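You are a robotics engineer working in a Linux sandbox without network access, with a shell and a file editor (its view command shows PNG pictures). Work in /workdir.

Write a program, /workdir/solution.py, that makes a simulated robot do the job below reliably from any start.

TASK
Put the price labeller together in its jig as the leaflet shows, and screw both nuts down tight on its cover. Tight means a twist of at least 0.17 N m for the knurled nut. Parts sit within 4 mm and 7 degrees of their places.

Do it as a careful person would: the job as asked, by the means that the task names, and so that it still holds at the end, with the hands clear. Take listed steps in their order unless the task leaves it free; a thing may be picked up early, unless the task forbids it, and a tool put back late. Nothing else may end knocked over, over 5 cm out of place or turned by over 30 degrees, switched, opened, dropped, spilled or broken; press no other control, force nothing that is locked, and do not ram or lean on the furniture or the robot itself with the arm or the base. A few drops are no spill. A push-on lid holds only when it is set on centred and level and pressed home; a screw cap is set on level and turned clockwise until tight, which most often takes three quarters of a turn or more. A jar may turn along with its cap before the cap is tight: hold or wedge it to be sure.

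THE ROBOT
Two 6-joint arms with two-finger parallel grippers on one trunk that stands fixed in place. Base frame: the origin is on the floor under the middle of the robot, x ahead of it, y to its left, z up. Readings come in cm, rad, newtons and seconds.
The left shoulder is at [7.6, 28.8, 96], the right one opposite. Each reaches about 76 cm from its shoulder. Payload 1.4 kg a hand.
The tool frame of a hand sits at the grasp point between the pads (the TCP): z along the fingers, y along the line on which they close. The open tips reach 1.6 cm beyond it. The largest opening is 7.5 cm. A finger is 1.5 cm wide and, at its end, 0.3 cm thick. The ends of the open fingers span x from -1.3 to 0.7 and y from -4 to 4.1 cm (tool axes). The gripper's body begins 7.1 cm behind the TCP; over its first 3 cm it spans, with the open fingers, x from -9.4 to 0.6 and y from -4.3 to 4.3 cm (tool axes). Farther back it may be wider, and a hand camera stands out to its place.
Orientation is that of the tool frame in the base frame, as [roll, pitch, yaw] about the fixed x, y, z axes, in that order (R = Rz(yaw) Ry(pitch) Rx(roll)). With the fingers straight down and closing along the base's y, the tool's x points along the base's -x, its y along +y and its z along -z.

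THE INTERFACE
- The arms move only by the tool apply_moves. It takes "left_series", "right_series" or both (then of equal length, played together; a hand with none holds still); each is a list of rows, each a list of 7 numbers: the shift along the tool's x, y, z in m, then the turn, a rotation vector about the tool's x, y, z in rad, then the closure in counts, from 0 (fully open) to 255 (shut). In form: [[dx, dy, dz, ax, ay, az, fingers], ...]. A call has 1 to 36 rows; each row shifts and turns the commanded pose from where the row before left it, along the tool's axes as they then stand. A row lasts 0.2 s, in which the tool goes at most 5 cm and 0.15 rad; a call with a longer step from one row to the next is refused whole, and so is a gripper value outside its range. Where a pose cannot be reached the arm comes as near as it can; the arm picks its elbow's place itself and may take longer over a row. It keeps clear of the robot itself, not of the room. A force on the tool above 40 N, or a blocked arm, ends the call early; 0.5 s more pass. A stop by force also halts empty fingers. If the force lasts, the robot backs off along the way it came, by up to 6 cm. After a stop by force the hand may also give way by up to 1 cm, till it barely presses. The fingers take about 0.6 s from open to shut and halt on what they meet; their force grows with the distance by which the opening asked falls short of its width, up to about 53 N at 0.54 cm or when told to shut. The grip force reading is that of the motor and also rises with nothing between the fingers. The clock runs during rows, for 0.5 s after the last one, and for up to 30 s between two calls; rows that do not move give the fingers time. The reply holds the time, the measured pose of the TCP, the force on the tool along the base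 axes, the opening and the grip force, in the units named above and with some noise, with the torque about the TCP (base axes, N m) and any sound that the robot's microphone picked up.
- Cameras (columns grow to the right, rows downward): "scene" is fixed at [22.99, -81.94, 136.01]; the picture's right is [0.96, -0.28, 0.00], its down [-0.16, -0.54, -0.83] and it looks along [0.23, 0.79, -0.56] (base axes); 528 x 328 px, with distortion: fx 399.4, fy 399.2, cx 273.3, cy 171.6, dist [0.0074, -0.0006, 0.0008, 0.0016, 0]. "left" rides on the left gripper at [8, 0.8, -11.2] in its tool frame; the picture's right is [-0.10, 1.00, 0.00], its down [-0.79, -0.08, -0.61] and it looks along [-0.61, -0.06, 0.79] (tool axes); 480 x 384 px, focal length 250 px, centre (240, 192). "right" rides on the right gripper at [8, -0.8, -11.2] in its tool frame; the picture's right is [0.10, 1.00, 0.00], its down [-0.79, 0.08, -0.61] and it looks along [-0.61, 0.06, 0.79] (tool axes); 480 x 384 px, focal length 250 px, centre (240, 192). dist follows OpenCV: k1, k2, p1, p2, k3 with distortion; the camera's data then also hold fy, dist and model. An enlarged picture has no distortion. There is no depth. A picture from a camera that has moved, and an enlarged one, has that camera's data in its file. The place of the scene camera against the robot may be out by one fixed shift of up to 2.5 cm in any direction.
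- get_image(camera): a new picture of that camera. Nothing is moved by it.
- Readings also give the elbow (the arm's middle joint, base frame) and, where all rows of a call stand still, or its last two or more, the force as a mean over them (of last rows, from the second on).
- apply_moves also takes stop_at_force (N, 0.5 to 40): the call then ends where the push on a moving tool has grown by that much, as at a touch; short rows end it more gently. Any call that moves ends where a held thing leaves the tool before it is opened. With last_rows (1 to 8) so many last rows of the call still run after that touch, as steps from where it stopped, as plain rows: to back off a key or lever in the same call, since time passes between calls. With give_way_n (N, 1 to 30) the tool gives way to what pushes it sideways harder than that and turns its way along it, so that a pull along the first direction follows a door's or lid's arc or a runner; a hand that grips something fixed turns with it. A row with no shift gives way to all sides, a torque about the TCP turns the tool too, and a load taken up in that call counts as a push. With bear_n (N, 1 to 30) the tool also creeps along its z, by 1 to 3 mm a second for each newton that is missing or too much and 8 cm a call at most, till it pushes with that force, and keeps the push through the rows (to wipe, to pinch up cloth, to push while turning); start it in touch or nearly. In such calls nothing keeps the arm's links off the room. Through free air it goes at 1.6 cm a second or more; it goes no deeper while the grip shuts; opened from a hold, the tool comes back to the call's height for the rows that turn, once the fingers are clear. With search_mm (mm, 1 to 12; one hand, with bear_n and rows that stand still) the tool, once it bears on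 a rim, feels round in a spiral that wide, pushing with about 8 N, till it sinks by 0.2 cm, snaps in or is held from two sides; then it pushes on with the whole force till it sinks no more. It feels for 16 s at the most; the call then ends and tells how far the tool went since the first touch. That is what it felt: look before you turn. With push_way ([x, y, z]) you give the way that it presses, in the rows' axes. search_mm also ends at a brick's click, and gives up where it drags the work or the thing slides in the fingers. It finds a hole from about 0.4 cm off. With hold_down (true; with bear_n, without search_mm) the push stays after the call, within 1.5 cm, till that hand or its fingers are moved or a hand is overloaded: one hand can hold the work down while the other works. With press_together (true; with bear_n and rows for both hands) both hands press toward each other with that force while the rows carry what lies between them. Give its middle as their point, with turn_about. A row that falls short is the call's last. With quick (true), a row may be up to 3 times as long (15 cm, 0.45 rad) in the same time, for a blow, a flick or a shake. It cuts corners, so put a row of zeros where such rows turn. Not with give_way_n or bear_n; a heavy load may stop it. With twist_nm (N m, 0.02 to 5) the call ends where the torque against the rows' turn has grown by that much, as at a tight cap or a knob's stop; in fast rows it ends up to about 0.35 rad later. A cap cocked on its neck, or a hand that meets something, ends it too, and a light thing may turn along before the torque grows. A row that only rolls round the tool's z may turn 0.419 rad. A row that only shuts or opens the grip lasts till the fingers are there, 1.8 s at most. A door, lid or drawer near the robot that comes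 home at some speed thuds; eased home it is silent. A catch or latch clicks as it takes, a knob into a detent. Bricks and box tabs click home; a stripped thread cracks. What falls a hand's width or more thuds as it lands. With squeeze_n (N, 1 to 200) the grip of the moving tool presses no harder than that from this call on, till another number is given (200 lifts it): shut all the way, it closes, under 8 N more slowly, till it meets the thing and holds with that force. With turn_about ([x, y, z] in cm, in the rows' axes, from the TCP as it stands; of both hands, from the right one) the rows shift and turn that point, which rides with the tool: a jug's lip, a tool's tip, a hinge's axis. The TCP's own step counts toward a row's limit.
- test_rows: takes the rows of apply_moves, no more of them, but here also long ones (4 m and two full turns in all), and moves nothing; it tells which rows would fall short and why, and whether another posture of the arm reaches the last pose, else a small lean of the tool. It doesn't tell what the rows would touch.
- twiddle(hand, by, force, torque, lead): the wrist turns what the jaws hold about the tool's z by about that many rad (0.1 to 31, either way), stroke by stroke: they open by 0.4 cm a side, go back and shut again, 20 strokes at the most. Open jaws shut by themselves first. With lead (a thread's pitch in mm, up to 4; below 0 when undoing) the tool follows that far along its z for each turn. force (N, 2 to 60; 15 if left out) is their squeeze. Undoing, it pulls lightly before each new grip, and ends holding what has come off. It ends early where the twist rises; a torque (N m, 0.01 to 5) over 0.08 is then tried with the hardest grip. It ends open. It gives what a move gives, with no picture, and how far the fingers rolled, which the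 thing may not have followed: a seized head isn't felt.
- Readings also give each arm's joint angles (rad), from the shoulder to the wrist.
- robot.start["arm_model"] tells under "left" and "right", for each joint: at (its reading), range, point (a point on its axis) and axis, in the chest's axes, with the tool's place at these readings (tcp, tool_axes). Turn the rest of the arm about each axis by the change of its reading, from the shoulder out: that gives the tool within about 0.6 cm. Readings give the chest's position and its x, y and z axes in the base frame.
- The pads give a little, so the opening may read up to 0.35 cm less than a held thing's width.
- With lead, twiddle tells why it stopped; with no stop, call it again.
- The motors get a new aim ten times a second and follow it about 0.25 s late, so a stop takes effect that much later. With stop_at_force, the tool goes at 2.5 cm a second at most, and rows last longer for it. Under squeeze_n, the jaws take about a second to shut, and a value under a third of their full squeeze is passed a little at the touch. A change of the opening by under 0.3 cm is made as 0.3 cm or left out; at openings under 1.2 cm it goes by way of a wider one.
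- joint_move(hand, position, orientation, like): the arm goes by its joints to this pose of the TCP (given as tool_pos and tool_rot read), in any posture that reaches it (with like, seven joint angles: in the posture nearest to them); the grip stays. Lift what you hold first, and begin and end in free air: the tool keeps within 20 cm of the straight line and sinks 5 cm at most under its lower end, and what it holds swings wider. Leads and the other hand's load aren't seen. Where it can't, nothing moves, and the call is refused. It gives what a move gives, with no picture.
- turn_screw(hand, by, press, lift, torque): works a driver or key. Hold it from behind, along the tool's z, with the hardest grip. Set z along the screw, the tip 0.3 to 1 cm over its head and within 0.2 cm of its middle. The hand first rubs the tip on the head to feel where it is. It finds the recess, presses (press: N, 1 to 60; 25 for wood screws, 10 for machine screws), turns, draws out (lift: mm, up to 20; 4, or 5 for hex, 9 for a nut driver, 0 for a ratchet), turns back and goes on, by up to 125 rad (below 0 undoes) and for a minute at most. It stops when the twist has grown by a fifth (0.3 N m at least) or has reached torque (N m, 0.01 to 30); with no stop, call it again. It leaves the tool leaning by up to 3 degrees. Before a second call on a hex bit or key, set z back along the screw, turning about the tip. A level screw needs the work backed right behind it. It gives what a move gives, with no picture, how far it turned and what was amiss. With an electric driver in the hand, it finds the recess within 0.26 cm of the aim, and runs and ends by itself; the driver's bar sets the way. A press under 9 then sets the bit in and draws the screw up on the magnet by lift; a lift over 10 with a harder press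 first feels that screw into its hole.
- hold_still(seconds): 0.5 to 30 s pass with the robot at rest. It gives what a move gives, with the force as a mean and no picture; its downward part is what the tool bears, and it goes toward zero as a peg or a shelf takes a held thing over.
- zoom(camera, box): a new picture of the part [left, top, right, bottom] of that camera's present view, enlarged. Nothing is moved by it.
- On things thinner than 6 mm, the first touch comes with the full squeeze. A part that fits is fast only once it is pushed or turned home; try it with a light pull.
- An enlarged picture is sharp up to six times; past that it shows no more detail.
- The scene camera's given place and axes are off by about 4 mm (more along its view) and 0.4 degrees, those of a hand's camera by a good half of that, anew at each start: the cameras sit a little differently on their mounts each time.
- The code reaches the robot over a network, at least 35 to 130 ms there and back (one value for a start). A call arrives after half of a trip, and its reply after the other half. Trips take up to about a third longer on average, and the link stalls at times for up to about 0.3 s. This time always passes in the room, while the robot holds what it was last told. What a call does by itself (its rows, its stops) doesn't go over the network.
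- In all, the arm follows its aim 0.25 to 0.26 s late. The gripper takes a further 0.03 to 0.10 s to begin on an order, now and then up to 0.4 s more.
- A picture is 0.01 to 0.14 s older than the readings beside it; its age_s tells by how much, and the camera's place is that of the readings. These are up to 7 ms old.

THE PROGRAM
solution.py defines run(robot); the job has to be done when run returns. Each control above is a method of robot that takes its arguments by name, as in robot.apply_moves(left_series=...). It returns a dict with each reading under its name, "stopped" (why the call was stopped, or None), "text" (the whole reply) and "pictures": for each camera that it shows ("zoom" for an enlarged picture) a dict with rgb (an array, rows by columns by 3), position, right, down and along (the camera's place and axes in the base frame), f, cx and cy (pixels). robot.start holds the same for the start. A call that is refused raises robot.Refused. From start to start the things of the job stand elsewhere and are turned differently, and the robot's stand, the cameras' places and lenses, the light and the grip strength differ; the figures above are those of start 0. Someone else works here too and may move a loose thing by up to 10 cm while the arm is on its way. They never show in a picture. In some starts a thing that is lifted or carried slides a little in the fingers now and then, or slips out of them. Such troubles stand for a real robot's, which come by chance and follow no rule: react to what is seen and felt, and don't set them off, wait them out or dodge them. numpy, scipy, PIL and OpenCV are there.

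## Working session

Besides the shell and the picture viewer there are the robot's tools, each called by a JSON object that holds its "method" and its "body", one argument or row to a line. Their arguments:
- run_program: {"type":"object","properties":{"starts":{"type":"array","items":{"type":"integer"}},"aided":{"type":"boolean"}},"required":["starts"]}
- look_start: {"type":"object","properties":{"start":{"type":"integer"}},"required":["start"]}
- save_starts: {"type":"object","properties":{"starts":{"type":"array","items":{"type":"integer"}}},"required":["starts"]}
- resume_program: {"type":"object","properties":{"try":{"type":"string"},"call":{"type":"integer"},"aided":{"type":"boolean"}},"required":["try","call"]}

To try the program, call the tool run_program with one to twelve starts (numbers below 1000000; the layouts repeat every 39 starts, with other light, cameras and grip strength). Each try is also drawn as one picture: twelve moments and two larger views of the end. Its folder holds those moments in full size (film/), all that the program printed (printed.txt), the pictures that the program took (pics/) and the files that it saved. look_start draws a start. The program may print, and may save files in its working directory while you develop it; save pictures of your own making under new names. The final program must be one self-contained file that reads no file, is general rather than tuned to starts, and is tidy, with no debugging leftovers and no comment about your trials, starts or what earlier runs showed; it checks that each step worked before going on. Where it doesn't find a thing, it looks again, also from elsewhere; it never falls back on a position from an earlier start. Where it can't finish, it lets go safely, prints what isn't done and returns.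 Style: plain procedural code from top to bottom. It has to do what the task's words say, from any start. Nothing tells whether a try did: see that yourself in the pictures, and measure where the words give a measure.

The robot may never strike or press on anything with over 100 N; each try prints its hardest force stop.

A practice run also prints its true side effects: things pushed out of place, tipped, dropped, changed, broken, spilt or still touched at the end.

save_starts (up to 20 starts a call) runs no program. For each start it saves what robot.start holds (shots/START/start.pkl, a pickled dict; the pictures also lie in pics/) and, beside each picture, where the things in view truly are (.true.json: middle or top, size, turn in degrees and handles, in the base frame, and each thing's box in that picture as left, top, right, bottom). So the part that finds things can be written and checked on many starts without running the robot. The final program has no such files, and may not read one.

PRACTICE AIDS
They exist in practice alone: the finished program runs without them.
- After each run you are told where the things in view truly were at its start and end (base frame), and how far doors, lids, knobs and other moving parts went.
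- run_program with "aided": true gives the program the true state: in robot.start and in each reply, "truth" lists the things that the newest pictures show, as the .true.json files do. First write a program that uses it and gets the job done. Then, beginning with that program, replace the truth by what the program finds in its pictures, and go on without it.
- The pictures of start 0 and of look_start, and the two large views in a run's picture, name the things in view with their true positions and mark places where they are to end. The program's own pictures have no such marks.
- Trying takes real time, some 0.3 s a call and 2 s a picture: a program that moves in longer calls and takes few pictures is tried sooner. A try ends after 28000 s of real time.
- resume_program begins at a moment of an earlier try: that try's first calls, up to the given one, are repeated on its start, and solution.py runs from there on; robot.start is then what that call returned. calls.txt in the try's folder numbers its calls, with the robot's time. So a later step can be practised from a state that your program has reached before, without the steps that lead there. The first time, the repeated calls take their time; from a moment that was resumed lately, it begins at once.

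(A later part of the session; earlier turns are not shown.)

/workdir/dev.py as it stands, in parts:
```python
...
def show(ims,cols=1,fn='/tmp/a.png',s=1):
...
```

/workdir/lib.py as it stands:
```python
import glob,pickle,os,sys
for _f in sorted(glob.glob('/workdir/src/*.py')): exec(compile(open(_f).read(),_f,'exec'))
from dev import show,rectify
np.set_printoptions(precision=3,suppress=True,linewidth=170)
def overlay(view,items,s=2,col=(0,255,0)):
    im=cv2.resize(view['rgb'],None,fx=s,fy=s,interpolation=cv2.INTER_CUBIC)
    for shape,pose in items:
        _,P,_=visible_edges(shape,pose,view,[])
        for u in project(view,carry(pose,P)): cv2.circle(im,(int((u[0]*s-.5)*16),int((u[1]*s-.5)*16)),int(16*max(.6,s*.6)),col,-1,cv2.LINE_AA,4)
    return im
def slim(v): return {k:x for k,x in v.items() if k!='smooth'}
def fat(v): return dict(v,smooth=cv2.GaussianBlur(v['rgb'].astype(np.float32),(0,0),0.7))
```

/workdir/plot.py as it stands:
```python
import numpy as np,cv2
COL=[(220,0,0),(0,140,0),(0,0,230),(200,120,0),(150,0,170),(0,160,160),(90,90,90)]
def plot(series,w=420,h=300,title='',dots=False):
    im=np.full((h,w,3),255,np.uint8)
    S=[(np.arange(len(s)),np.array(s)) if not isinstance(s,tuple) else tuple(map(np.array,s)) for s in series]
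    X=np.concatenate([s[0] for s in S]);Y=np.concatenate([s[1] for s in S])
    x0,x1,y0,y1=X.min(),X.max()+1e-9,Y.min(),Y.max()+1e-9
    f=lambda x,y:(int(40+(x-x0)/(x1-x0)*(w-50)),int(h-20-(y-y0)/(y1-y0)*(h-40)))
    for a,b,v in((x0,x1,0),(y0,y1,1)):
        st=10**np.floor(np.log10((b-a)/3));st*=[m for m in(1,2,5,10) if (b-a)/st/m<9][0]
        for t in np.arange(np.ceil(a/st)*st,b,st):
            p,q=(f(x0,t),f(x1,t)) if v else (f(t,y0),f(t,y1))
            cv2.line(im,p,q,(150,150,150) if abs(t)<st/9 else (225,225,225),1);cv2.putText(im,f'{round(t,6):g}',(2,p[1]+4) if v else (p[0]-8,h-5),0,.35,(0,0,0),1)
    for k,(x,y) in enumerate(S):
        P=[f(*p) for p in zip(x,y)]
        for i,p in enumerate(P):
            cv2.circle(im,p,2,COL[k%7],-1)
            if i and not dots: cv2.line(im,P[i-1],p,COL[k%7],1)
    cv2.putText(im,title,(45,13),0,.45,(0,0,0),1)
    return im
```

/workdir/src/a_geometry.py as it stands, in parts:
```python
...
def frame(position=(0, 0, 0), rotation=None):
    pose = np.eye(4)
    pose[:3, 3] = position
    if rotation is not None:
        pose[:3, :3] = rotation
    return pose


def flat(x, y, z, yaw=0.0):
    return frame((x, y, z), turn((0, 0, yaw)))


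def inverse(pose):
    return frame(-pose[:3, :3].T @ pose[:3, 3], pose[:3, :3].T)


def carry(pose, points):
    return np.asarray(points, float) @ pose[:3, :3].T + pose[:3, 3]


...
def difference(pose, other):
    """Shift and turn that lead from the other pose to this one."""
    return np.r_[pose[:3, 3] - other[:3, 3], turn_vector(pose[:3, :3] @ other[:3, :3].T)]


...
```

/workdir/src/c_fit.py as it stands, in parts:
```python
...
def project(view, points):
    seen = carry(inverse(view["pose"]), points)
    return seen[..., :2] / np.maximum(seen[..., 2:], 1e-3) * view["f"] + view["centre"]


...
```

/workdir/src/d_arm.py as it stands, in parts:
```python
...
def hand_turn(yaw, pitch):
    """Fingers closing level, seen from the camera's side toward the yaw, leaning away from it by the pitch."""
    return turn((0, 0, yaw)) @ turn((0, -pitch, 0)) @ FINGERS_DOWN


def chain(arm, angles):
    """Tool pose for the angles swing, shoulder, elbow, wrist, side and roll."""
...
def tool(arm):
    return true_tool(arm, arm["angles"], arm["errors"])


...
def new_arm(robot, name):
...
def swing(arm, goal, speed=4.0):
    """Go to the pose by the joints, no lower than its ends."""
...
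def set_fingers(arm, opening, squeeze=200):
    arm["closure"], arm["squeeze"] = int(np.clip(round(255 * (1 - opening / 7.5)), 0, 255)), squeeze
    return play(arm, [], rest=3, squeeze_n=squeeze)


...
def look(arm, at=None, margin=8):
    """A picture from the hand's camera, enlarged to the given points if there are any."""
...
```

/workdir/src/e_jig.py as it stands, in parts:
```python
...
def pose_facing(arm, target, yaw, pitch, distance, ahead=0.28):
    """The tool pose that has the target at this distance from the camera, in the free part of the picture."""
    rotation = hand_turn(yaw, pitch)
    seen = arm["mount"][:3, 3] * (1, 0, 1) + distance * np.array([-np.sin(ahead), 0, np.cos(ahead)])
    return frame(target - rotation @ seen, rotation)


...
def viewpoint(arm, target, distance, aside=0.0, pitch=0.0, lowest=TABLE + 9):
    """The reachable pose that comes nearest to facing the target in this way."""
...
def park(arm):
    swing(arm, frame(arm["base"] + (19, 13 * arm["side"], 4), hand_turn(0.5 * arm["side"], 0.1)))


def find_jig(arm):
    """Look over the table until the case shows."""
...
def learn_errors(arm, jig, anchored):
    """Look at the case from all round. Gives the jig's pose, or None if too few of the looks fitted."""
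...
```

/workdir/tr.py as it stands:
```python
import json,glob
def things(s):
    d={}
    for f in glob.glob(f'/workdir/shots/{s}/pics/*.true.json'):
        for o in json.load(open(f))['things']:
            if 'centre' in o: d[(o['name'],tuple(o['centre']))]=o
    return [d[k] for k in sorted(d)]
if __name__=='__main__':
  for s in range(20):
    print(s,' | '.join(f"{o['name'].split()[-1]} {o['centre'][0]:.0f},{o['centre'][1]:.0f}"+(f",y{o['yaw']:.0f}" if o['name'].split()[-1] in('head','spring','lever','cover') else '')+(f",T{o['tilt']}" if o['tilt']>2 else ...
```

{"method": "run_program", "body": {
  "starts": [0],
  "aided": true
}}

```text
start 0: the program ran to its end; ended at 132 s after 200 calls; force stops 0; side effects: none; picture: runs/010_start0/film.png
truly, at the start (base frame, cm): label roll middle [69.9, 25.2, 75.6], turned -19.0 degrees; feed wheel middle [35.4, 15.9, 75.0], turned -136.0 degrees; ink roller middle [35.4, 27.7, 75.0], turned 15.0 degrees; print head middle [55.0, 25.5, 75.9], turned -90.0 degrees; return spring middle [36.5, 4.5, 74.6], turned 179.0 degrees; squeeze lever middle [41.7, -6.2, 75.0], turned -68.0 degrees; labeller cover middle [53.5, -38.6, 76.1], turned 1.0 degrees; knurled nut middle [34.8, -4.0, 74.6], turned -125.0 degrees; knurled nut middle [66.2, -11.7, 74.6], turned -49.0 degrees; labeller case middle [56.2, -8.9, 77.3], turned -90.0 degrees; labeller jig middle [56.0, -9.0, 75.2], turned -90.0 degrees; labeller parts board middle [53.5, 21.0, 75.2], turned -90.0 degrees
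truly, at the end (base frame, cm): label roll middle [69.9, 25.2, 75.6], turned -19.0 degrees; feed wheel middle [35.4, 15.9, 75.0], turned -136.0 degrees; ink roller middle [35.4, 27.7, 75.0], turned 15.0 degrees; print head middle [55.0, 25.5, 75.9], turned -90.0 degrees; return spring middle [36.5, 4.5, 74.6], turned 179.0 degrees; squeeze lever middle [41.7, -6.2, 75.0], turned -68.0 degrees; labeller cover middle [53.5, -38.6, 76.1], turned 1.0 degrees; knurled nut middle [34.8, -4.0, 74.6], turned -125.0 degrees; knurled nut middle [66.2, -11.7, 74.6], turned -49.0 degrees; labeller case middle [56.2, -8.9, 77.3], turned -90.0 degrees; labeller jig middle [56.0, -9.0, 75.2], turned -90.0 degrees; labeller leaflet middle [83.0, -4.0, 87.3], turned -82.0 degrees; cover board middle [53.4, -35.3, 74.8], turned -89.0 degrees; labeller parts board middle [53.5, 21.0, 75.2], turned -90.0 degrees; bleach ticket middle [58.6, 52.2, 77.1], turned -90.0 degrees
[[ 0.998 -0.064 -0.009 55.837]
 [ 0.064  0.998  0.005 -9.022]
 [ 0.009 -0.006  1.    73.956]
 [ 0.     0.     0.     1.   ]]
```

```bash
cd /workdir; cat > t8.py <<'E'
from lib import *;from plot import plot
class R: pass
r=R();r.start=pickle.load(open('shots/0/start.pkl','rb'));a=new_arm(r,'right')
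L,M=pickle.load(open('runs/010_start0/L.pkl','rb'));Mi=inverse(M)
S=[[chain(a,l['cmd']) for l in L],[chain(a,l['q']) for l in L],[L[0]['p']@l['cam']@Mi for l in L],[l['given']@Mi for l in L]]
D=[np.array([difference(T,c) for T,c in zip(s,S[0])])*[10,10,10,1000,1000,1000] for s in S[1:]];D=[d-d.mean(0) for d in D]
J=np.array([l['j'] for l in L])[:,[0,1,3,4,5,6]]*[1,1,1,1,-1,-1];C=np.array([l['cmd'] for l in L])
show([plot([d[:,j] for d in D],title='xyzabc'[j]+' read red, vision green, given blue') for j in range(6)]+[plot([1000*(J-C-(J-C).mean(0))[:,j]],title=f'joint reading {j+1}') for j in range(6)],3);print(np.round([l['s'] for l in L],2))
E
python t8.py
```

```text
[0.95 0.94 0.94 0.95 0.95 0.95 0.94 0.94 0.94 0.95 0.94 0.94 0.95 0.94 0.95 0.95 0.94 0.95 0.95 0.95 0.95 0.95 0.95 0.95 0.95 0.94 0.94 0.94 0.95 0.95 0.94 0.95 0.96
 0.94 0.95 0.95 0.95 0.95 0.95 0.95 0.95 0.95 0.95 0.95 0.95 0.95 0.95 0.95]
```

View /tmp/a.png

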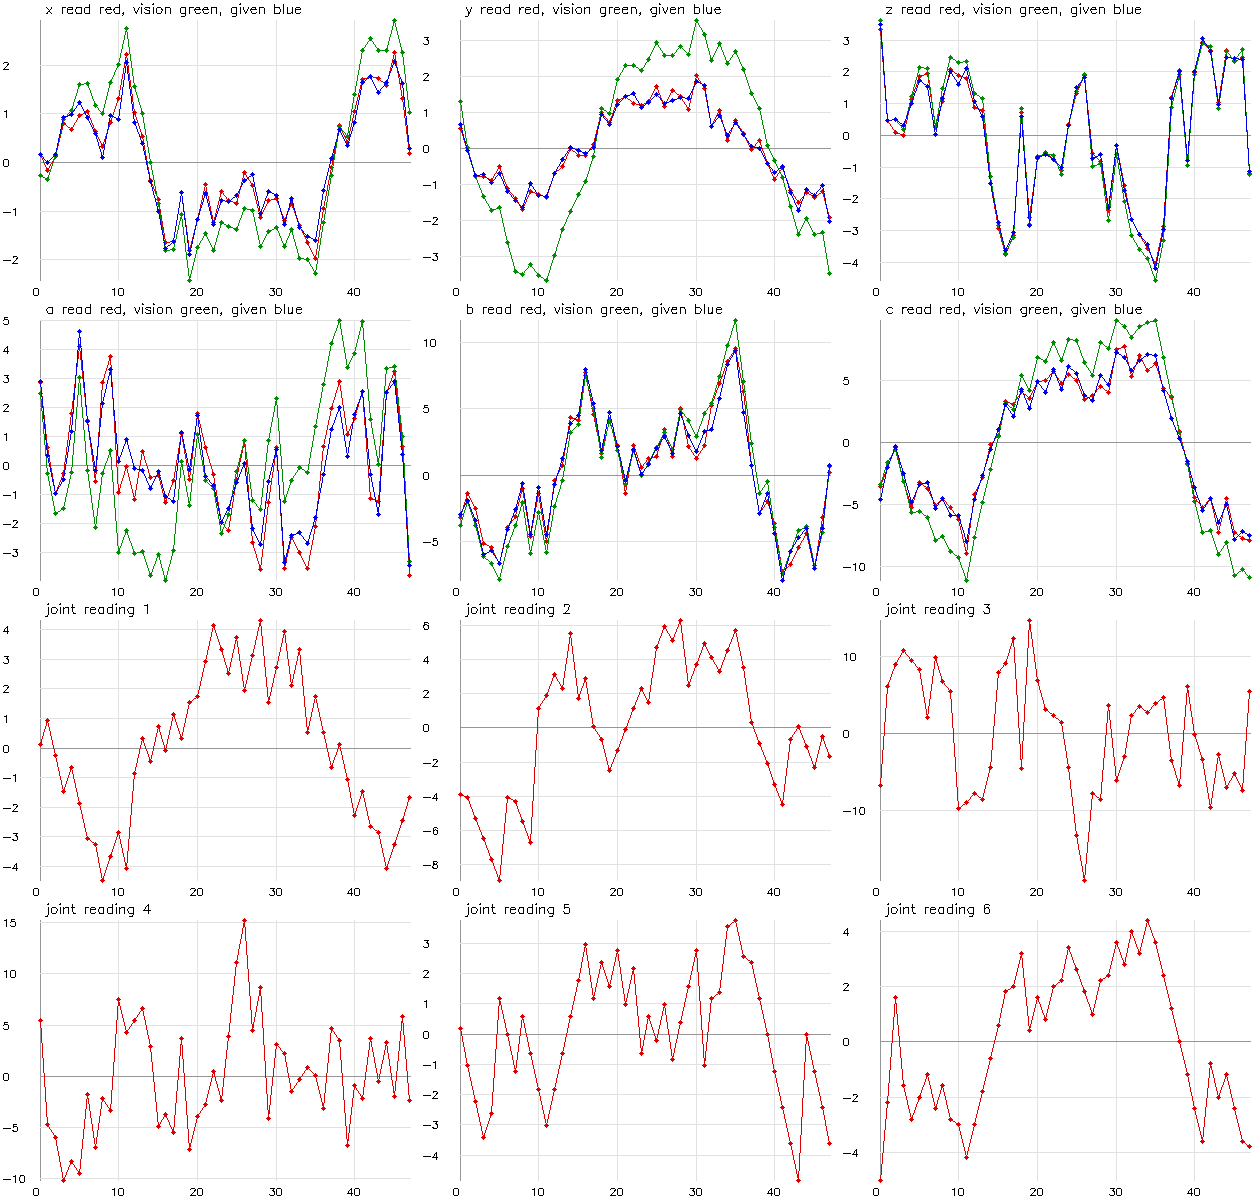

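```bash
cd /workdir
cat > solution.py <<'E'
import sys; sys.path.insert(0,'/workdir')
from lib import *
from tr import things
def boot(robot):
    arms={h:new_arm(robot,h) for h in HANDS}
    for a in arms.values(): park(a)
    jig=None
    for h in HANDS:
        a=arms[h];own=find_jig(a);jig=learn_errors(a,own if jig is None else jig,jig is not None);park(a)
    return arms,jig
def run(robot):
    s=int(os.getcwd().split('start')[-1]);T=things(s)
    arms,jig=boot(robot)
    tj=[t for t in T if t['name']=='labeller jig'][0];W=jig@inverse(flat(*tj['centre'][:2],74))
    L=[]
    def rec(a,tag,at,**k):
        v=look(a,at);L.append(dict(tag=tag,hand=a['name'],view=slim(v),tool=tool(a),width=a['width'],**k))
    for h in HANDS:
        a=arms[h]
        for t in T:
            n=t['name'].split()[-1]
            if n not in('roll','wheel','roller','head','spring','lever','cover','nut','board','jig'): continue
            c=carry(W,t['centre'])
            if (c[1]>-6)!=(h=='left') and n!='jig': continue
            big=max(t['size'])
            r=big/2+.4;box=c+np.array([(x,y,z) for x in(-r,r) for y in(-r,r) for z in(-1.3,1.3)])
            for aside,pitch in ((0,-.15),(1.6,0),(0.9,.3),(0,.7),(-.9,.3),(-1.6,0)):
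                G=viewpoint(a,c,20 if big<13 else 28,aside,pitch,lowest=80.5)
                if G is None: continue
                swing(a,G);rec(a,t['name'],box,pose=W@flat(*t['centre'],np.radians(t['yaw'])),true=t)
        a=arms[h];G=frame((30,20*a['side'],92),hand_turn(0,0));swing(a,G)
        for w in (7.5,5,3,1.5,0):
            set_fingers(a,w);rec(a,'own',None);rec(a,'ownz',carry(tool(a),[(0,-w/2-1,2),(0,w/2+1,-3)]))
        set_fingers(a,7.5);park(a)
    a,b=arms['left'],arms['right']
    for yaw in (0,-1.57,0.9):
        swing(b,frame((36,-8,82),hand_turn(yaw,0)))
        for w in (7.5,2):
            set_fingers(b,w)
            c=carry(tool(b),(0,0,-6))
            swing(a,pose_facing(a,c,-1.1,1.0,28))
            rec(a,'other',c+np.array([(0,0,-8),(0,0,10),(9,9,0),(-9,-9,0)]),other=tool(b),ow=b['width'])
            rec(a,'otherz',carry(tool(b),[(0,-w/2-1,2),(0,w/2+1,-3),(-3,0,0)]),other=tool(b),ow=b['width'])
    pickle.dump(dict(L=L,jig=jig,W=W),open('L.pkl','wb'))
E
```

```text
(no output)
```

{"method": "run_program", "body": {
  "starts": [4,9],
  "aided": true
}}

```text
start 4: the program ran to its end; ended at 369 s after 261 calls; force stops 0; side effects: none; picture: runs/011_start4/film.png
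truly, at the start (base frame, cm): label roll middle [29.4, 43.2, 75.6], turned 174.0 degrees; feed wheel middle [30.0, 8.9, 75.0], turned -106.0 degrees; ink roller middle [38.5, 23.9, 75.8], turned -39.0 degrees; print head middle [34.8, 28.5, 75.9], turned 119.0 degrees; return spring middle [54.7, 28.4, 74.6], turned -94.0 degrees; squeeze lever middle [45.0, 45.0, 75.0], turned 1.0 degrees; labeller cover middle [35.5, -33.5, 76.1], turned 2.0 degrees; knurled nut middle [26.3, -13.1, 74.6], turned -44.0 degrees; knurled nut middle [43.4, -23.7, 75.4], turned 48.0 degrees; labeller case middle [41.2, 1.1, 77.3], turned -90.0 degrees; labeller jig middle [41.0, 1.0, 75.2], turned -90.0 degrees; labeller parts board middle [37.7, 31.8, 75.2], turned -90.0 degrees; cover board middle [35.4, -30.2, 74.8], turned -88.0 degrees; labeller leaflet middle [67.0, 1.6, 87.3], turned -83.0 degrees; small toilet cleaner bottle middle [56.6, 55.1, 82.9], turned 78.0 degrees
truly, at the end (base frame, cm): label roll middle [29.4, 43.2, 75.6], turned 174.0 degrees; feed wheel middle [30.0, 8.9, 75.0], turned -106.0 degrees; ink roller middle [38.5, 23.9, 75.8], turned -39.0 degrees; print head middle [34.8, 28.5, 75.9], turned 119.0 degrees; return spring middle [54.7, 28.4, 74.6], turned -94.0 degrees; squeeze lever middle [45.0, 45.0, 75.0], turned 1.0 degrees; labeller cover middle [35.5, -33.5, 76.1], turned 2.0 degrees; knurled nut middle [26.3, -13.1, 74.6], turned -44.0 degrees; knurled nut middle [43.4, -23.7, 75.4], turned 48.0 degrees; labeller jig middle [41.0, 1.0, 75.2], turned -90.0 degrees; labeller case middle [41.2, 1.1, 77.3], turned -90.0 degrees; cover board middle [35.4, -30.2, 74.8], turned -88.0 degrees; labeller leaflet middle [67.0, 1.6, 87.3], turned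 -83.0 degrees; labeller parts board middle [37.7, 31.8, 75.2], turned -90.0 degrees; cistern block box middle [51.0, -48.5, 78.1], turned -86.0 degrees
truly, parts that move: yellow display tray left front ear turns from 90 (shut) to 0 (open) degrees: 0 at the start, 0 to 0 on the way, 0 at the end; yellow display tray left inner wall turns from 90 (shut) to 0 (open) degrees: 0 at the start, 0 to 0 on the way, 0 at the end

start 9: the program ran to its end; ended at 370 s after 271 calls; force stops 0; side effects: none; picture: runs/011_start9/film.png
truly, at the start (base frame, cm): label roll middle [56.7, 16.7, 75.9], turned -81.0 degrees; feed wheel middle [44.1, 2.5, 75.0], turned -150.0 degrees; ink roller middle [34.5, 8.9, 75.0], turned -148.0 degrees; print head middle [55.3, 25.6, 75.9], turned 105.0 degrees; return spring middle [42.5, 16.5, 75.4], turned -174.0 degrees; squeeze lever middle [42.1, 34.2, 75.8], turned 10.0 degrees; labeller cover middle [50.6, -35.2, 76.1], turned -6.0 degrees; knurled nut middle [37.7, -8.4, 74.6], turned 140.0 degrees; knurled nut middle [52.6, -22.5, 75.4], turned -115.0 degrees; labeller parts board middle [53.5, 26.0, 75.2], turned -90.0 degrees; labeller case middle [56.2, -3.9, 77.3], turned -90.0 degrees; labeller jig middle [56.0, -4.0, 75.2], turned -90.0 degrees; cover board middle [51.0, -31.9, 74.8], turned -96.0 degrees
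truly, at the end (base frame, cm): label roll middle [56.7, 16.7, 75.9], turned -81.0 degrees; feed wheel middle [44.1, 2.5, 75.0], turned -150.0 degrees; ink roller middle [34.5, 8.9, 75.0], turned -148.0 degrees; print head middle [55.3, 25.6, 75.9], turned 105.0 degrees; return spring middle [42.5, 16.5, 75.4], turned -174.0 degrees; squeeze lever middle [42.1, 34.2, 75.8], turned 10.0 degrees; labeller cover middle [50.6, -35.2, 76.1], turned -6.0 degrees; knurled nut middle [37.7, -8.4, 74.6], turned 140.0 degrees; knurled nut middle [52.6, -22.5, 75.4], turned -115.0 degrees; labeller jig middle [56.0, -4.0, 75.2], turned -90.0 degrees; labeller case middle [56.2, -3.9, 77.3], turned -90.0 degrees; cover board middle [51.0, -31.9, 74.8], turned -96.0 degrees; labeller parts board middle [53.5, 26.0, 75.2], turned -90.0 degrees; labeller leaflet middle [81.1, 0.7, 87.3], turned -93.0 degrees
truly, parts that move: yellow display tray left inner wall turns from 90 (shut) to 0 (open) degrees: 0 at the start, 0 to 0 on the way, 0 at the end; yellow display tray left wall top turns from 90 (shut) to 0 (open) degrees: 0 at the start, 0 to 0 on the way, 0 at the end; yellow display tray left front ear turns from 90 (shut) to 0 (open) degrees: 0 at the start, 0 to 0 on the way, 0 at the end
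```

```bash
cd /workdir; cat > pl.py <<'E'
from lib import *
D={s:pickle.load(open(f'/workdir/runs/011_start{s}/L.pkl','rb')) for s in (4,9)}
def sel(n,ss=(4,9)): return [dict(l,s=s) for s in ss for l in D[s]['L'] if l['tag'].split()[-1]==n]
def up(l): return l['view']['rgb'][::-1,::-1]
E
python - <<'E'
from pl import *
print([len(sel(n)) for n in ('roll','wheel','roller','head','spring','lever','cover','nut','board','jig')], sel('head')[0]['view']['rgb'].shape)
show([up(l) for l in sel('head')],4,s=.7)
show([up(l) for n in ('roll','wheel','roller','nut') for l in sel(n)[0:12:3]],4,'/tmp/b.png',s=.6)
E
```

```text
[11, 12, 12, 12, 12, 12, 11, 23, 22, 24] (384, 480, 3)
```

View /tmp/a.png

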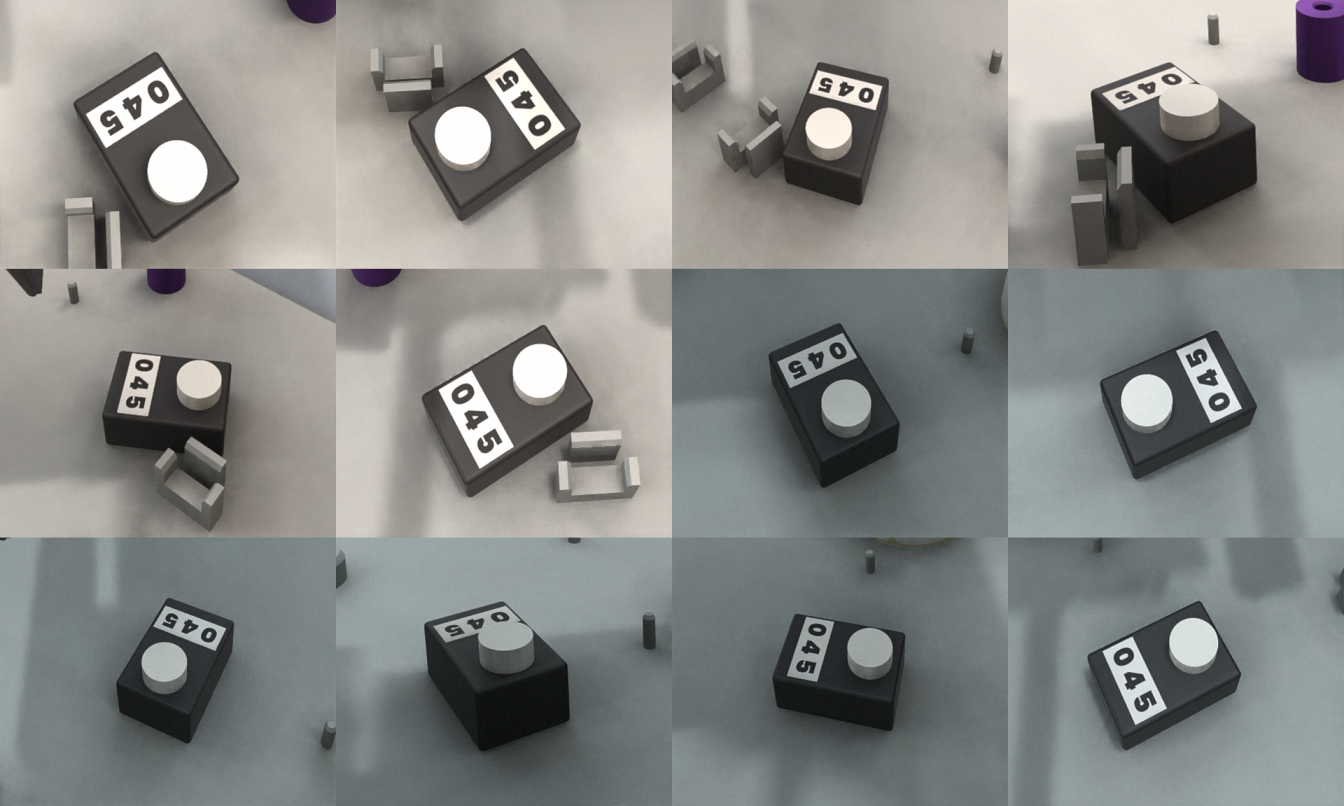

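View /tmp/b.png

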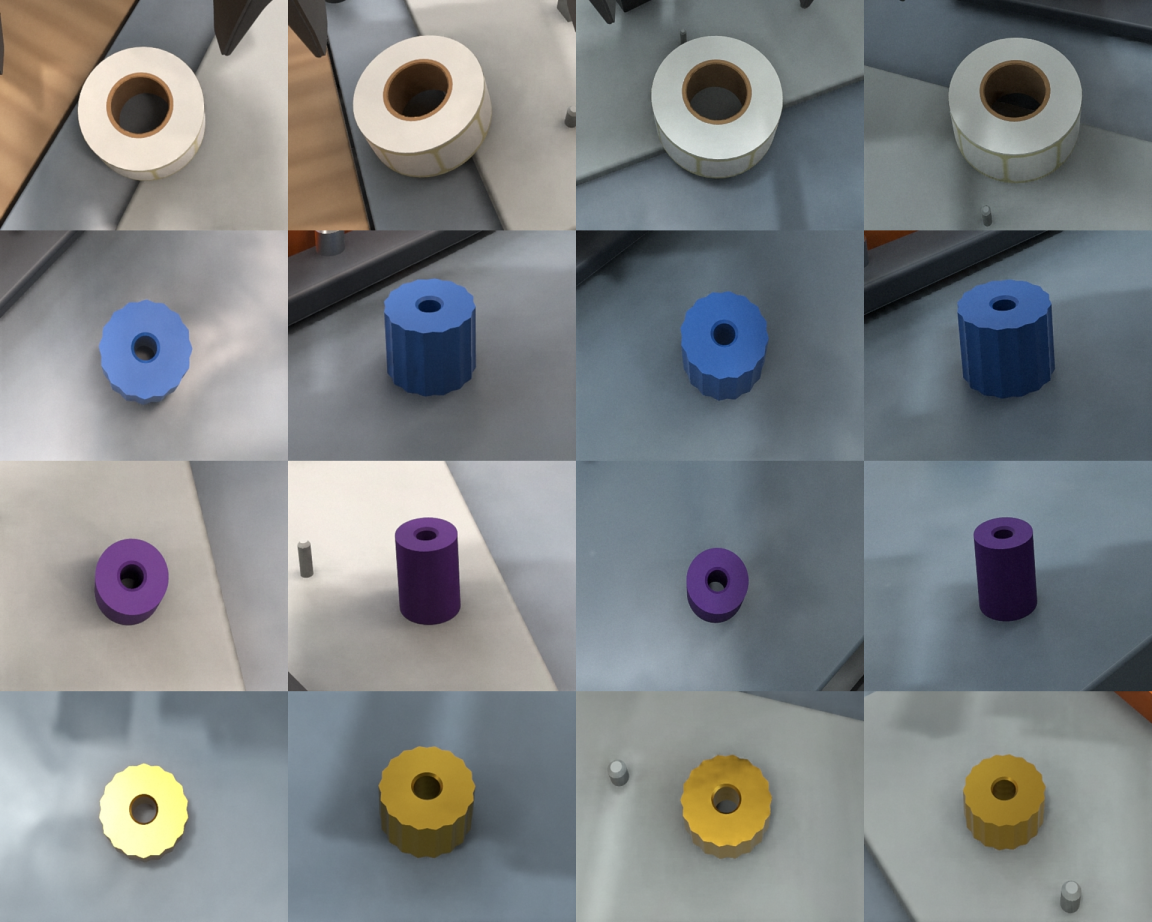

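```bash
cd /workdir; python - <<'E'
from pl import *
show([up(l) for l in sel('spring')[0:12:2]+sel('spring')[3:12:4]+sel('spring')[5:6]],3,s=.8)
show([up(l) for l in sel('lever')[0:4]+sel('lever')[7:9]+sel('cover')[0:4]+sel('cover')[7:9]],3,'/tmp/b.png',s=.9)
E
```

```text
(no output)
```

View /tmp/a.png

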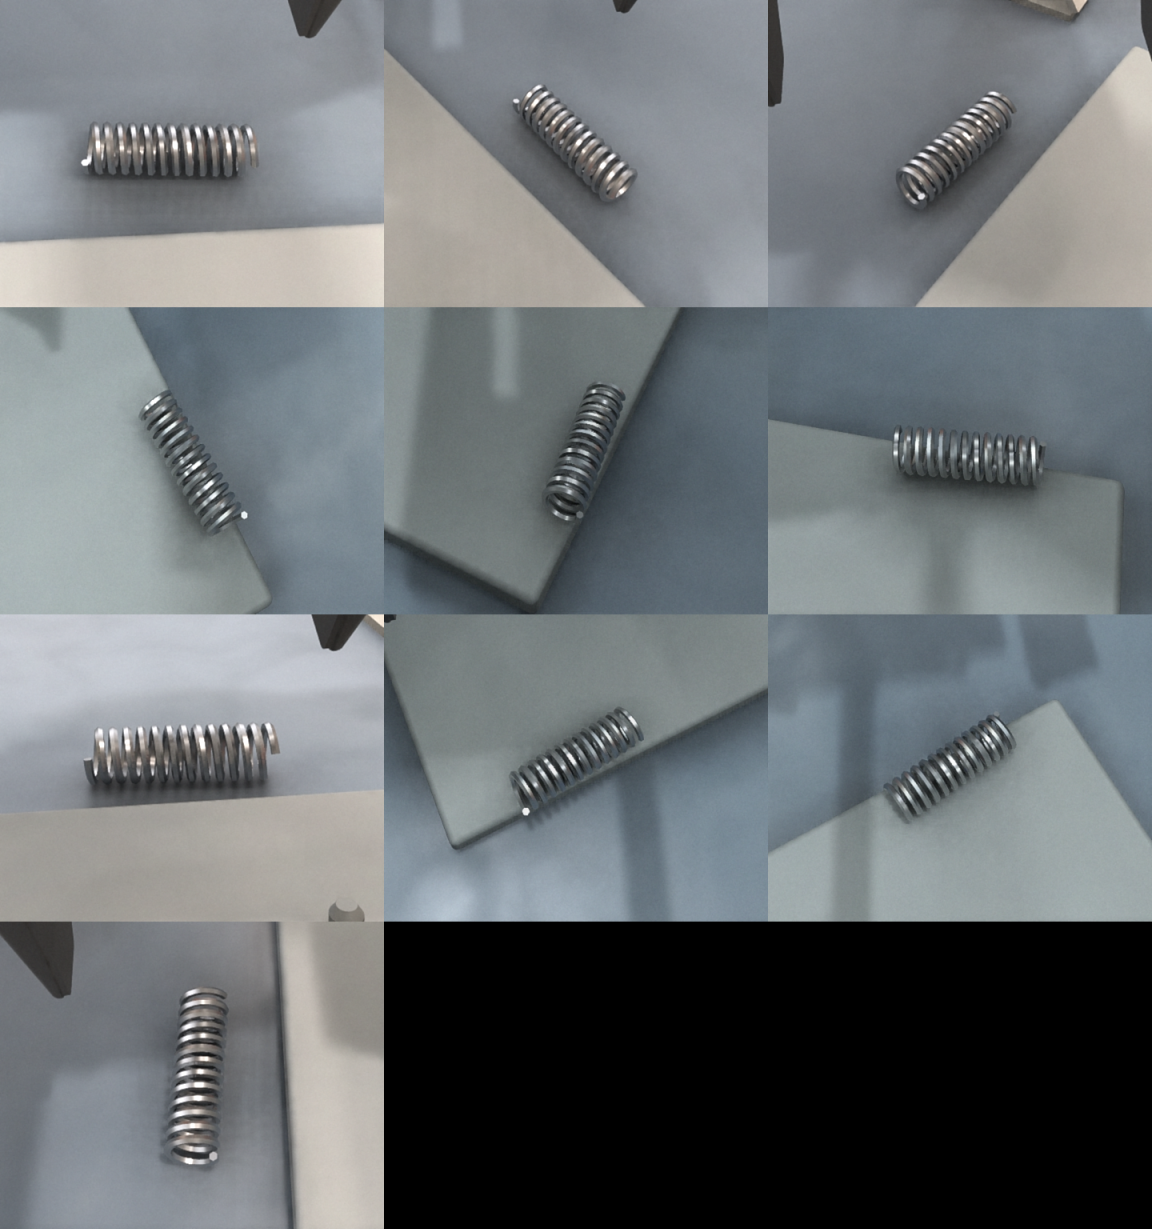

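View /tmp/b.png

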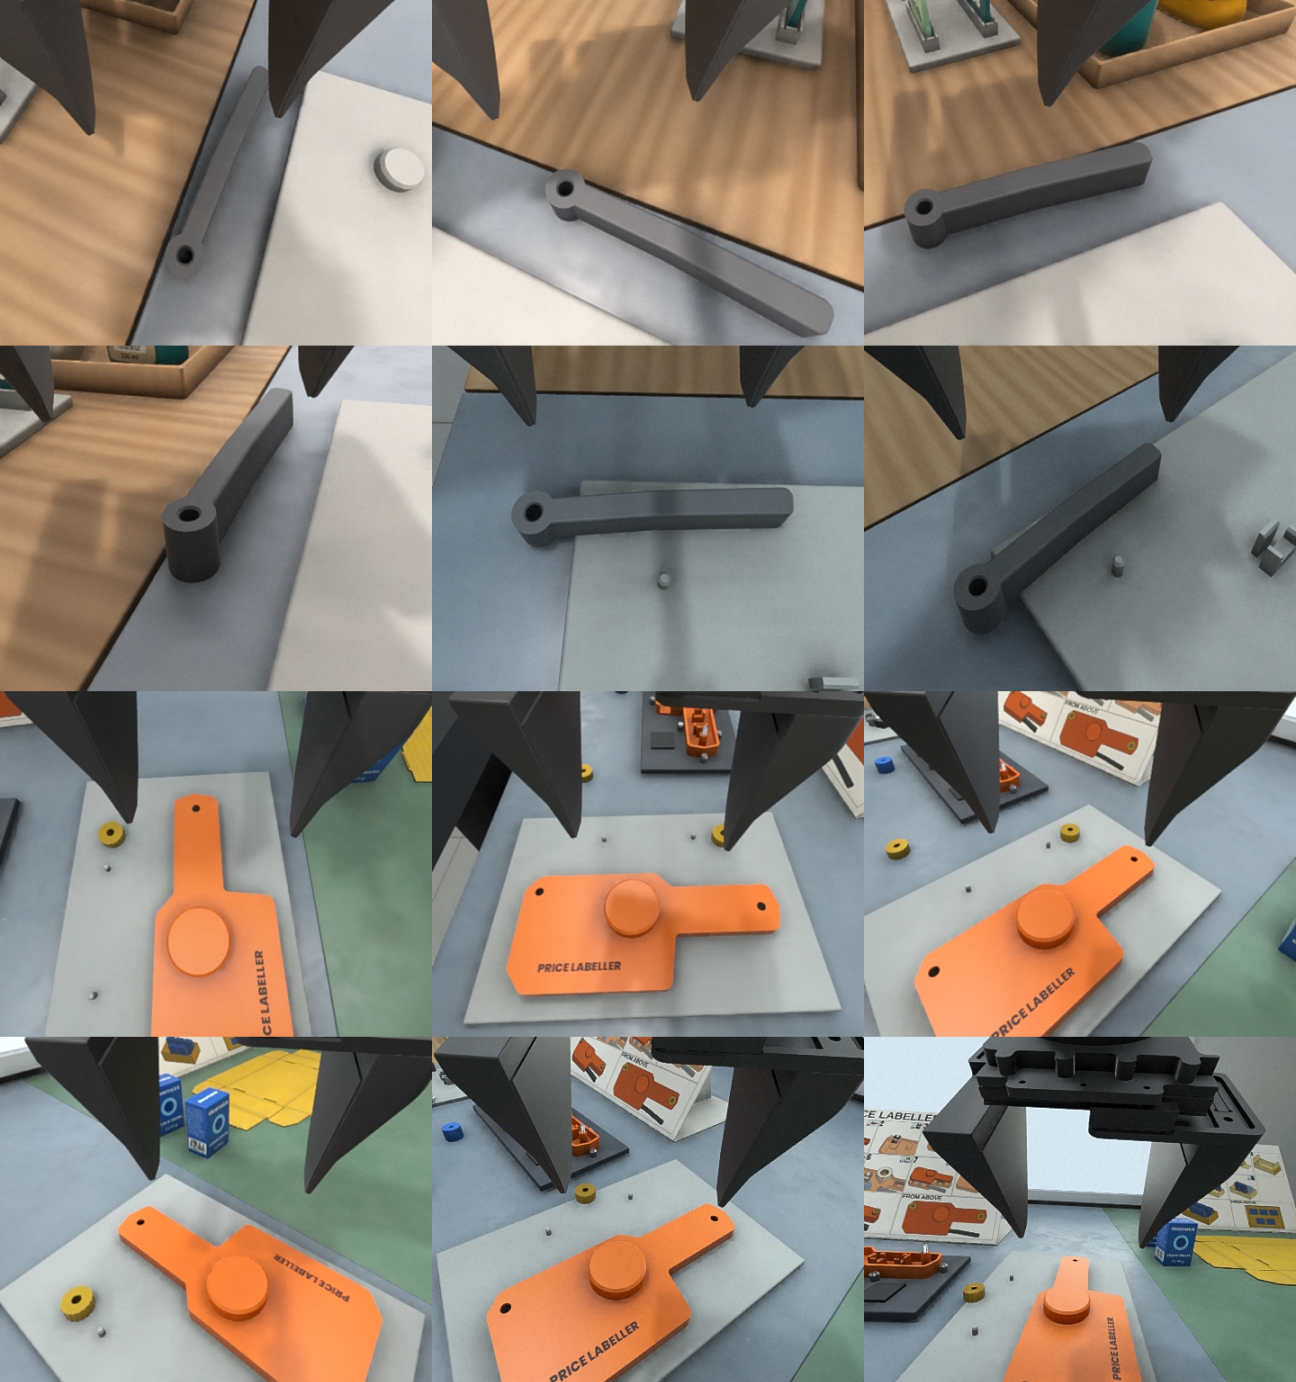

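```bash
cd /workdir; python - <<'E'
from pl import *
o=sel('other',(4,));z=sel('otherz',(4,));w=sel('ownz',(4,))
show([up(l) for l in [o[0],o[2],o[4],z[1],z[3],z[5],w[2],w[3],w[4]]],3,s=.95)
print([l['width'] for l in w])
E
```

```text
[7.49, 4.99, 3.0, 1.49, 0.0, 7.49, 4.99, 3.0, 1.49, 0.0]
```

View /tmp/a.png

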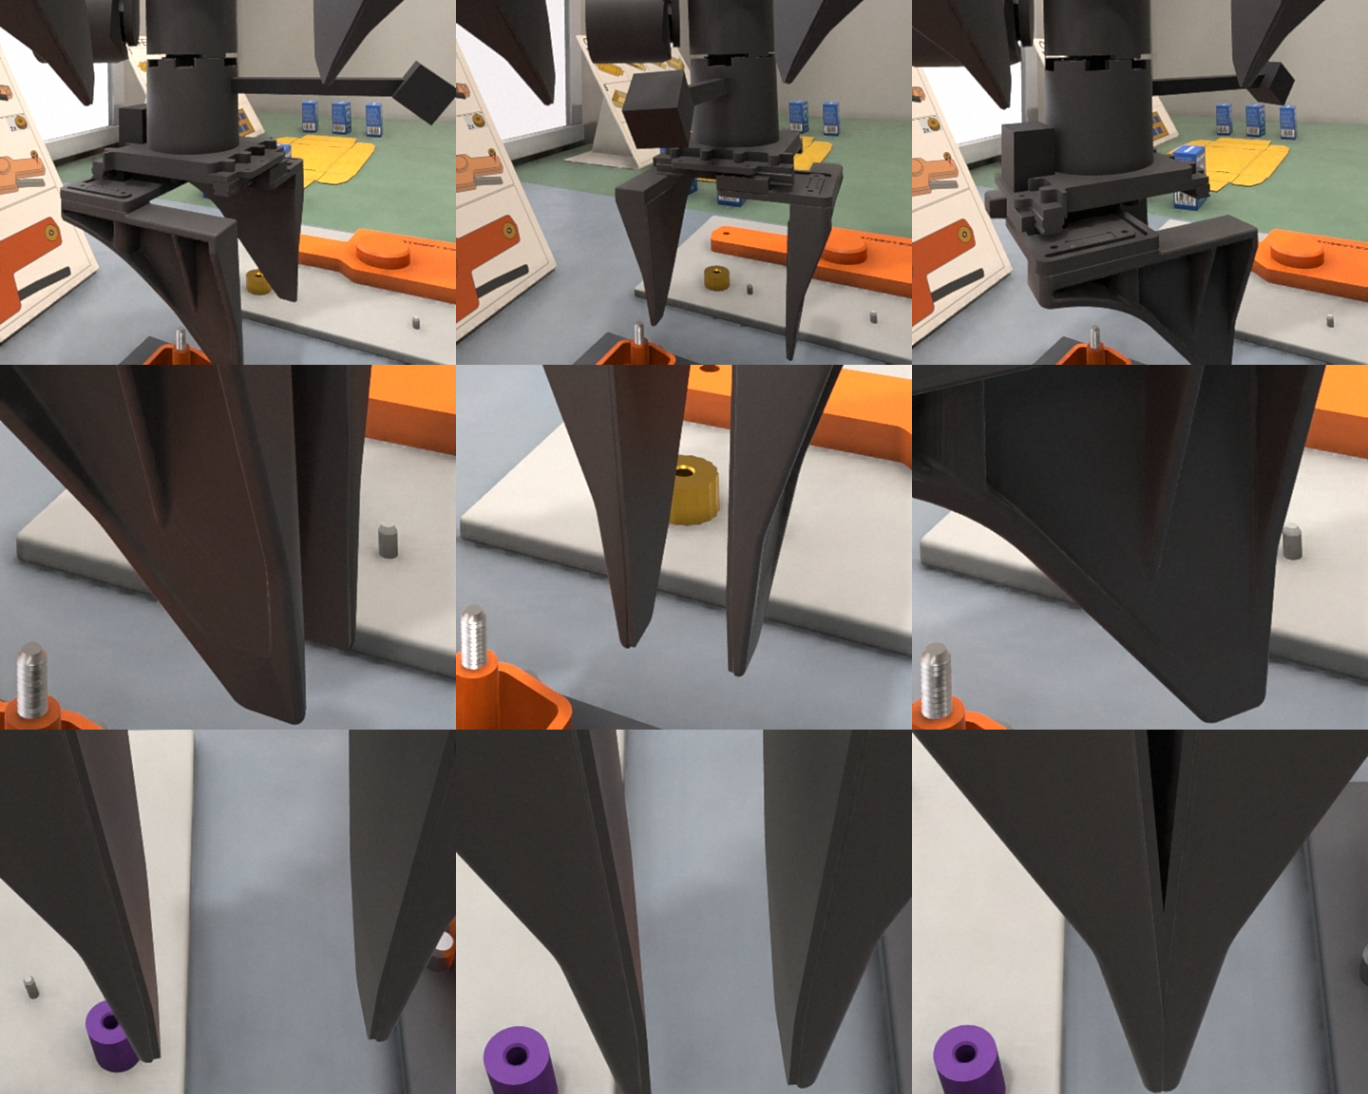

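```bash
cd /workdir; cat >> pl.py <<'E'
def plane(v,F,u0,u1,w0,w1,s,grid=1,gain=1):
    """picture on the plane z=0 of frame F; columns = F x, rows = F y"""
    U,Wd=np.meshgrid(u0+(np.arange(int((u1-u0)*s))+.5)/s,w0+(np.arange(int((w1-w0)*s))+.5)/s)
    px=project(v,carry(F,np.dstack([U,Wd,0*U]))).astype(np.float32)-.5
    im=cv2.remap(v['rgb'],px[...,0],px[...,1],cv2.INTER_CUBIC)
    im=(255*(im/255.)**(1/gain)).astype(np.uint8);o=im.copy()
    for x in np.arange(np.ceil(u0),u1,grid):
        cv2.line(o,(int((x-u0)*s),0),(int((x-u0)*s),im.shape[0]),(0,255,255),1);cv2.putText(im,f'{x:g}',(int((x-u0)*s)+2,12),0,.45,(255,0,0),1)
    for y in np.arange(np.ceil(w0),w1,grid):
        cv2.line(o,(0,int((y-w0)*s)),(im.shape[1],int((y-w0)*s)),(0,255,255),1);cv2.putText(im,f'{y:g}',(2,int((y-w0)*s)-2),0,.45,(255,0,0),1)
    return cv2.addWeighted(im,.75,o,.25,0)
XZ=lambda y:frame((0,y,0),np.array([[1,0,0],[0,0,1],[0,-1,0]]).T*1.0)
YZ=lambda x:frame((x,0,0),np.array([[0,1,0],[0,0,1],[1,0,0]]).T*1.0)
E
python - <<'E'
from pl import *
o=sel('other',(4,));z=sel('otherz',(4,))
show([plane(o[1]['view'],o[1]['other']@XZ(0),-12,12,-16,3,28,gain=1.8),plane(o[2]['view'],o[2]['other']@YZ(0.5),-12,12,-16,3,28,gain=1.8),
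 plane(z[1]['view'],z[1]['other']@XZ(1.1),-5,2,-4,2.5,90,gain=1.8),plane(z[3]['view'],z[3]['other']@YZ(0.6),-3.5,3.5,-4,2.5,90,gain=1.8)],2)
E
```

```text
(no output)
```

View /tmp/a.png

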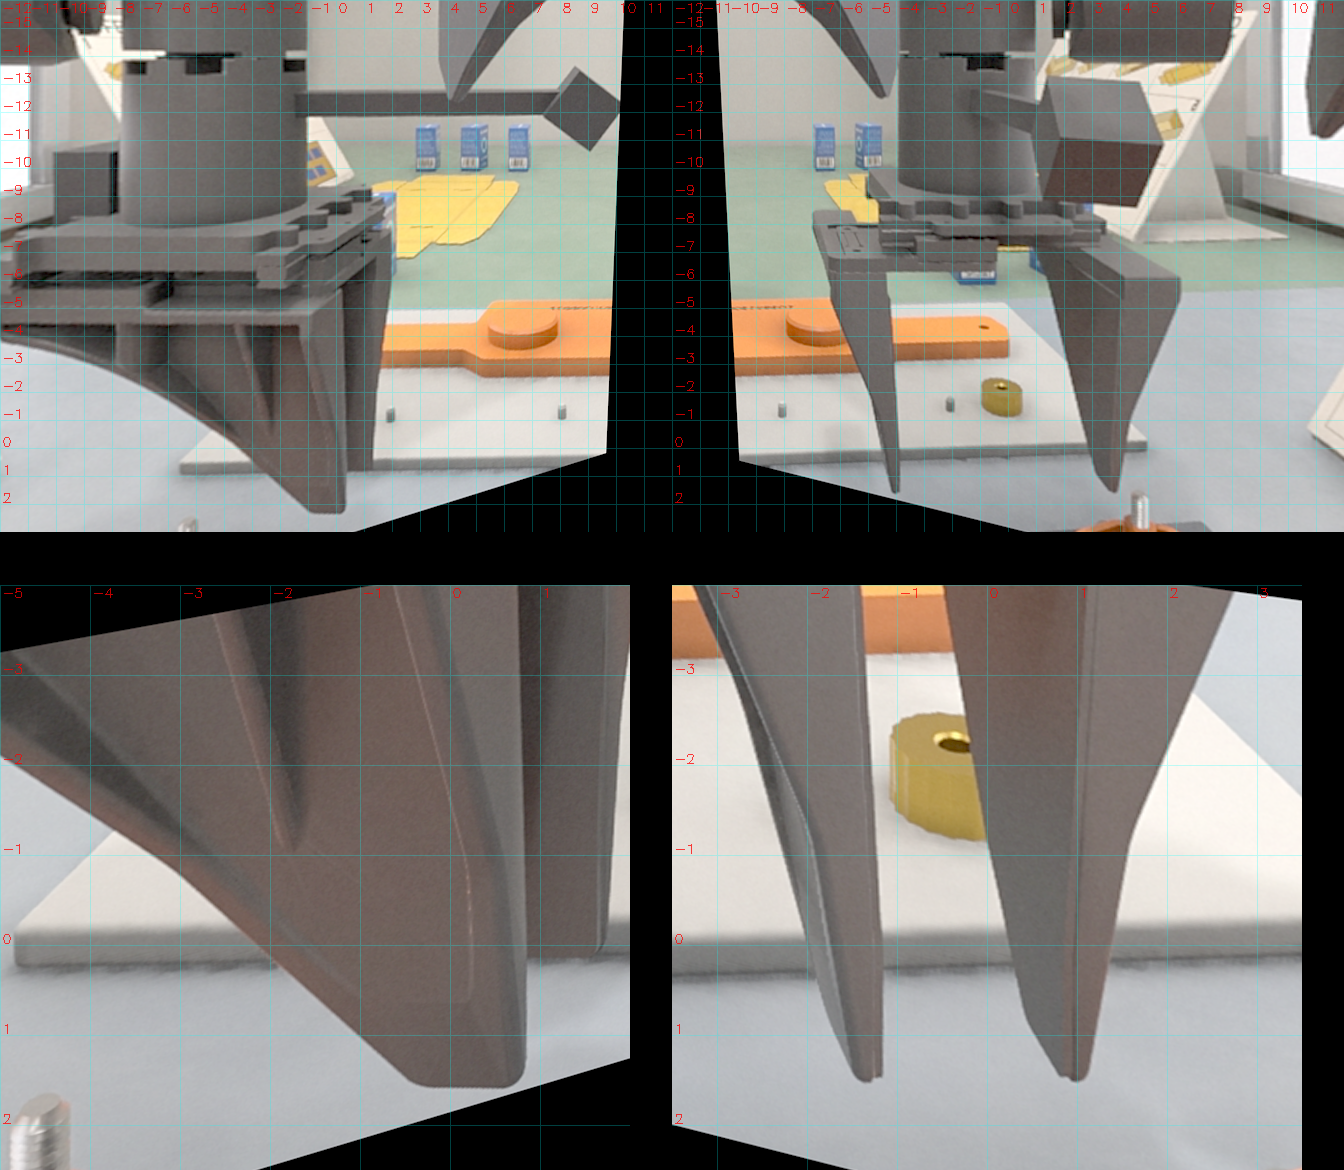

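```bash
cd /workdir; python - <<'E'
from pl import *
def top(l,z,r,s,ry=None,gain=1.3): 
    ry=ry or r
    return plane(l['view'],l['pose']@frame((0,0,z),np.diag([1.,-1,-1])),-r,r,-ry,ry,s,gain=gain)
show([top(sel('wheel')[0],1,1.65,100),top(sel('roller')[0],1,1.65,100),top(sel('nut')[6],.6,1.65,100),top(sel('roll')[6],1.1,3.3,50),top(sel('head')[0],.6,2.2,75)],4,'/tmp/1.png')
show([top(sel('lever')[1],1,6.6,100,1.7),top(sel('cover')[1],.3,13.2,50,5.6)],1,'/tmp/2.png')
cv2.imwrite('/tmp/a.png',np.vstack([cv2.imread('/tmp/1.png')[:,:1320],cv2.imread('/tmp/2.png')[:340,:1320],cv2.imread('/tmp/2.png')[560:,:1320]]))
E
```

```text
(no output)
```

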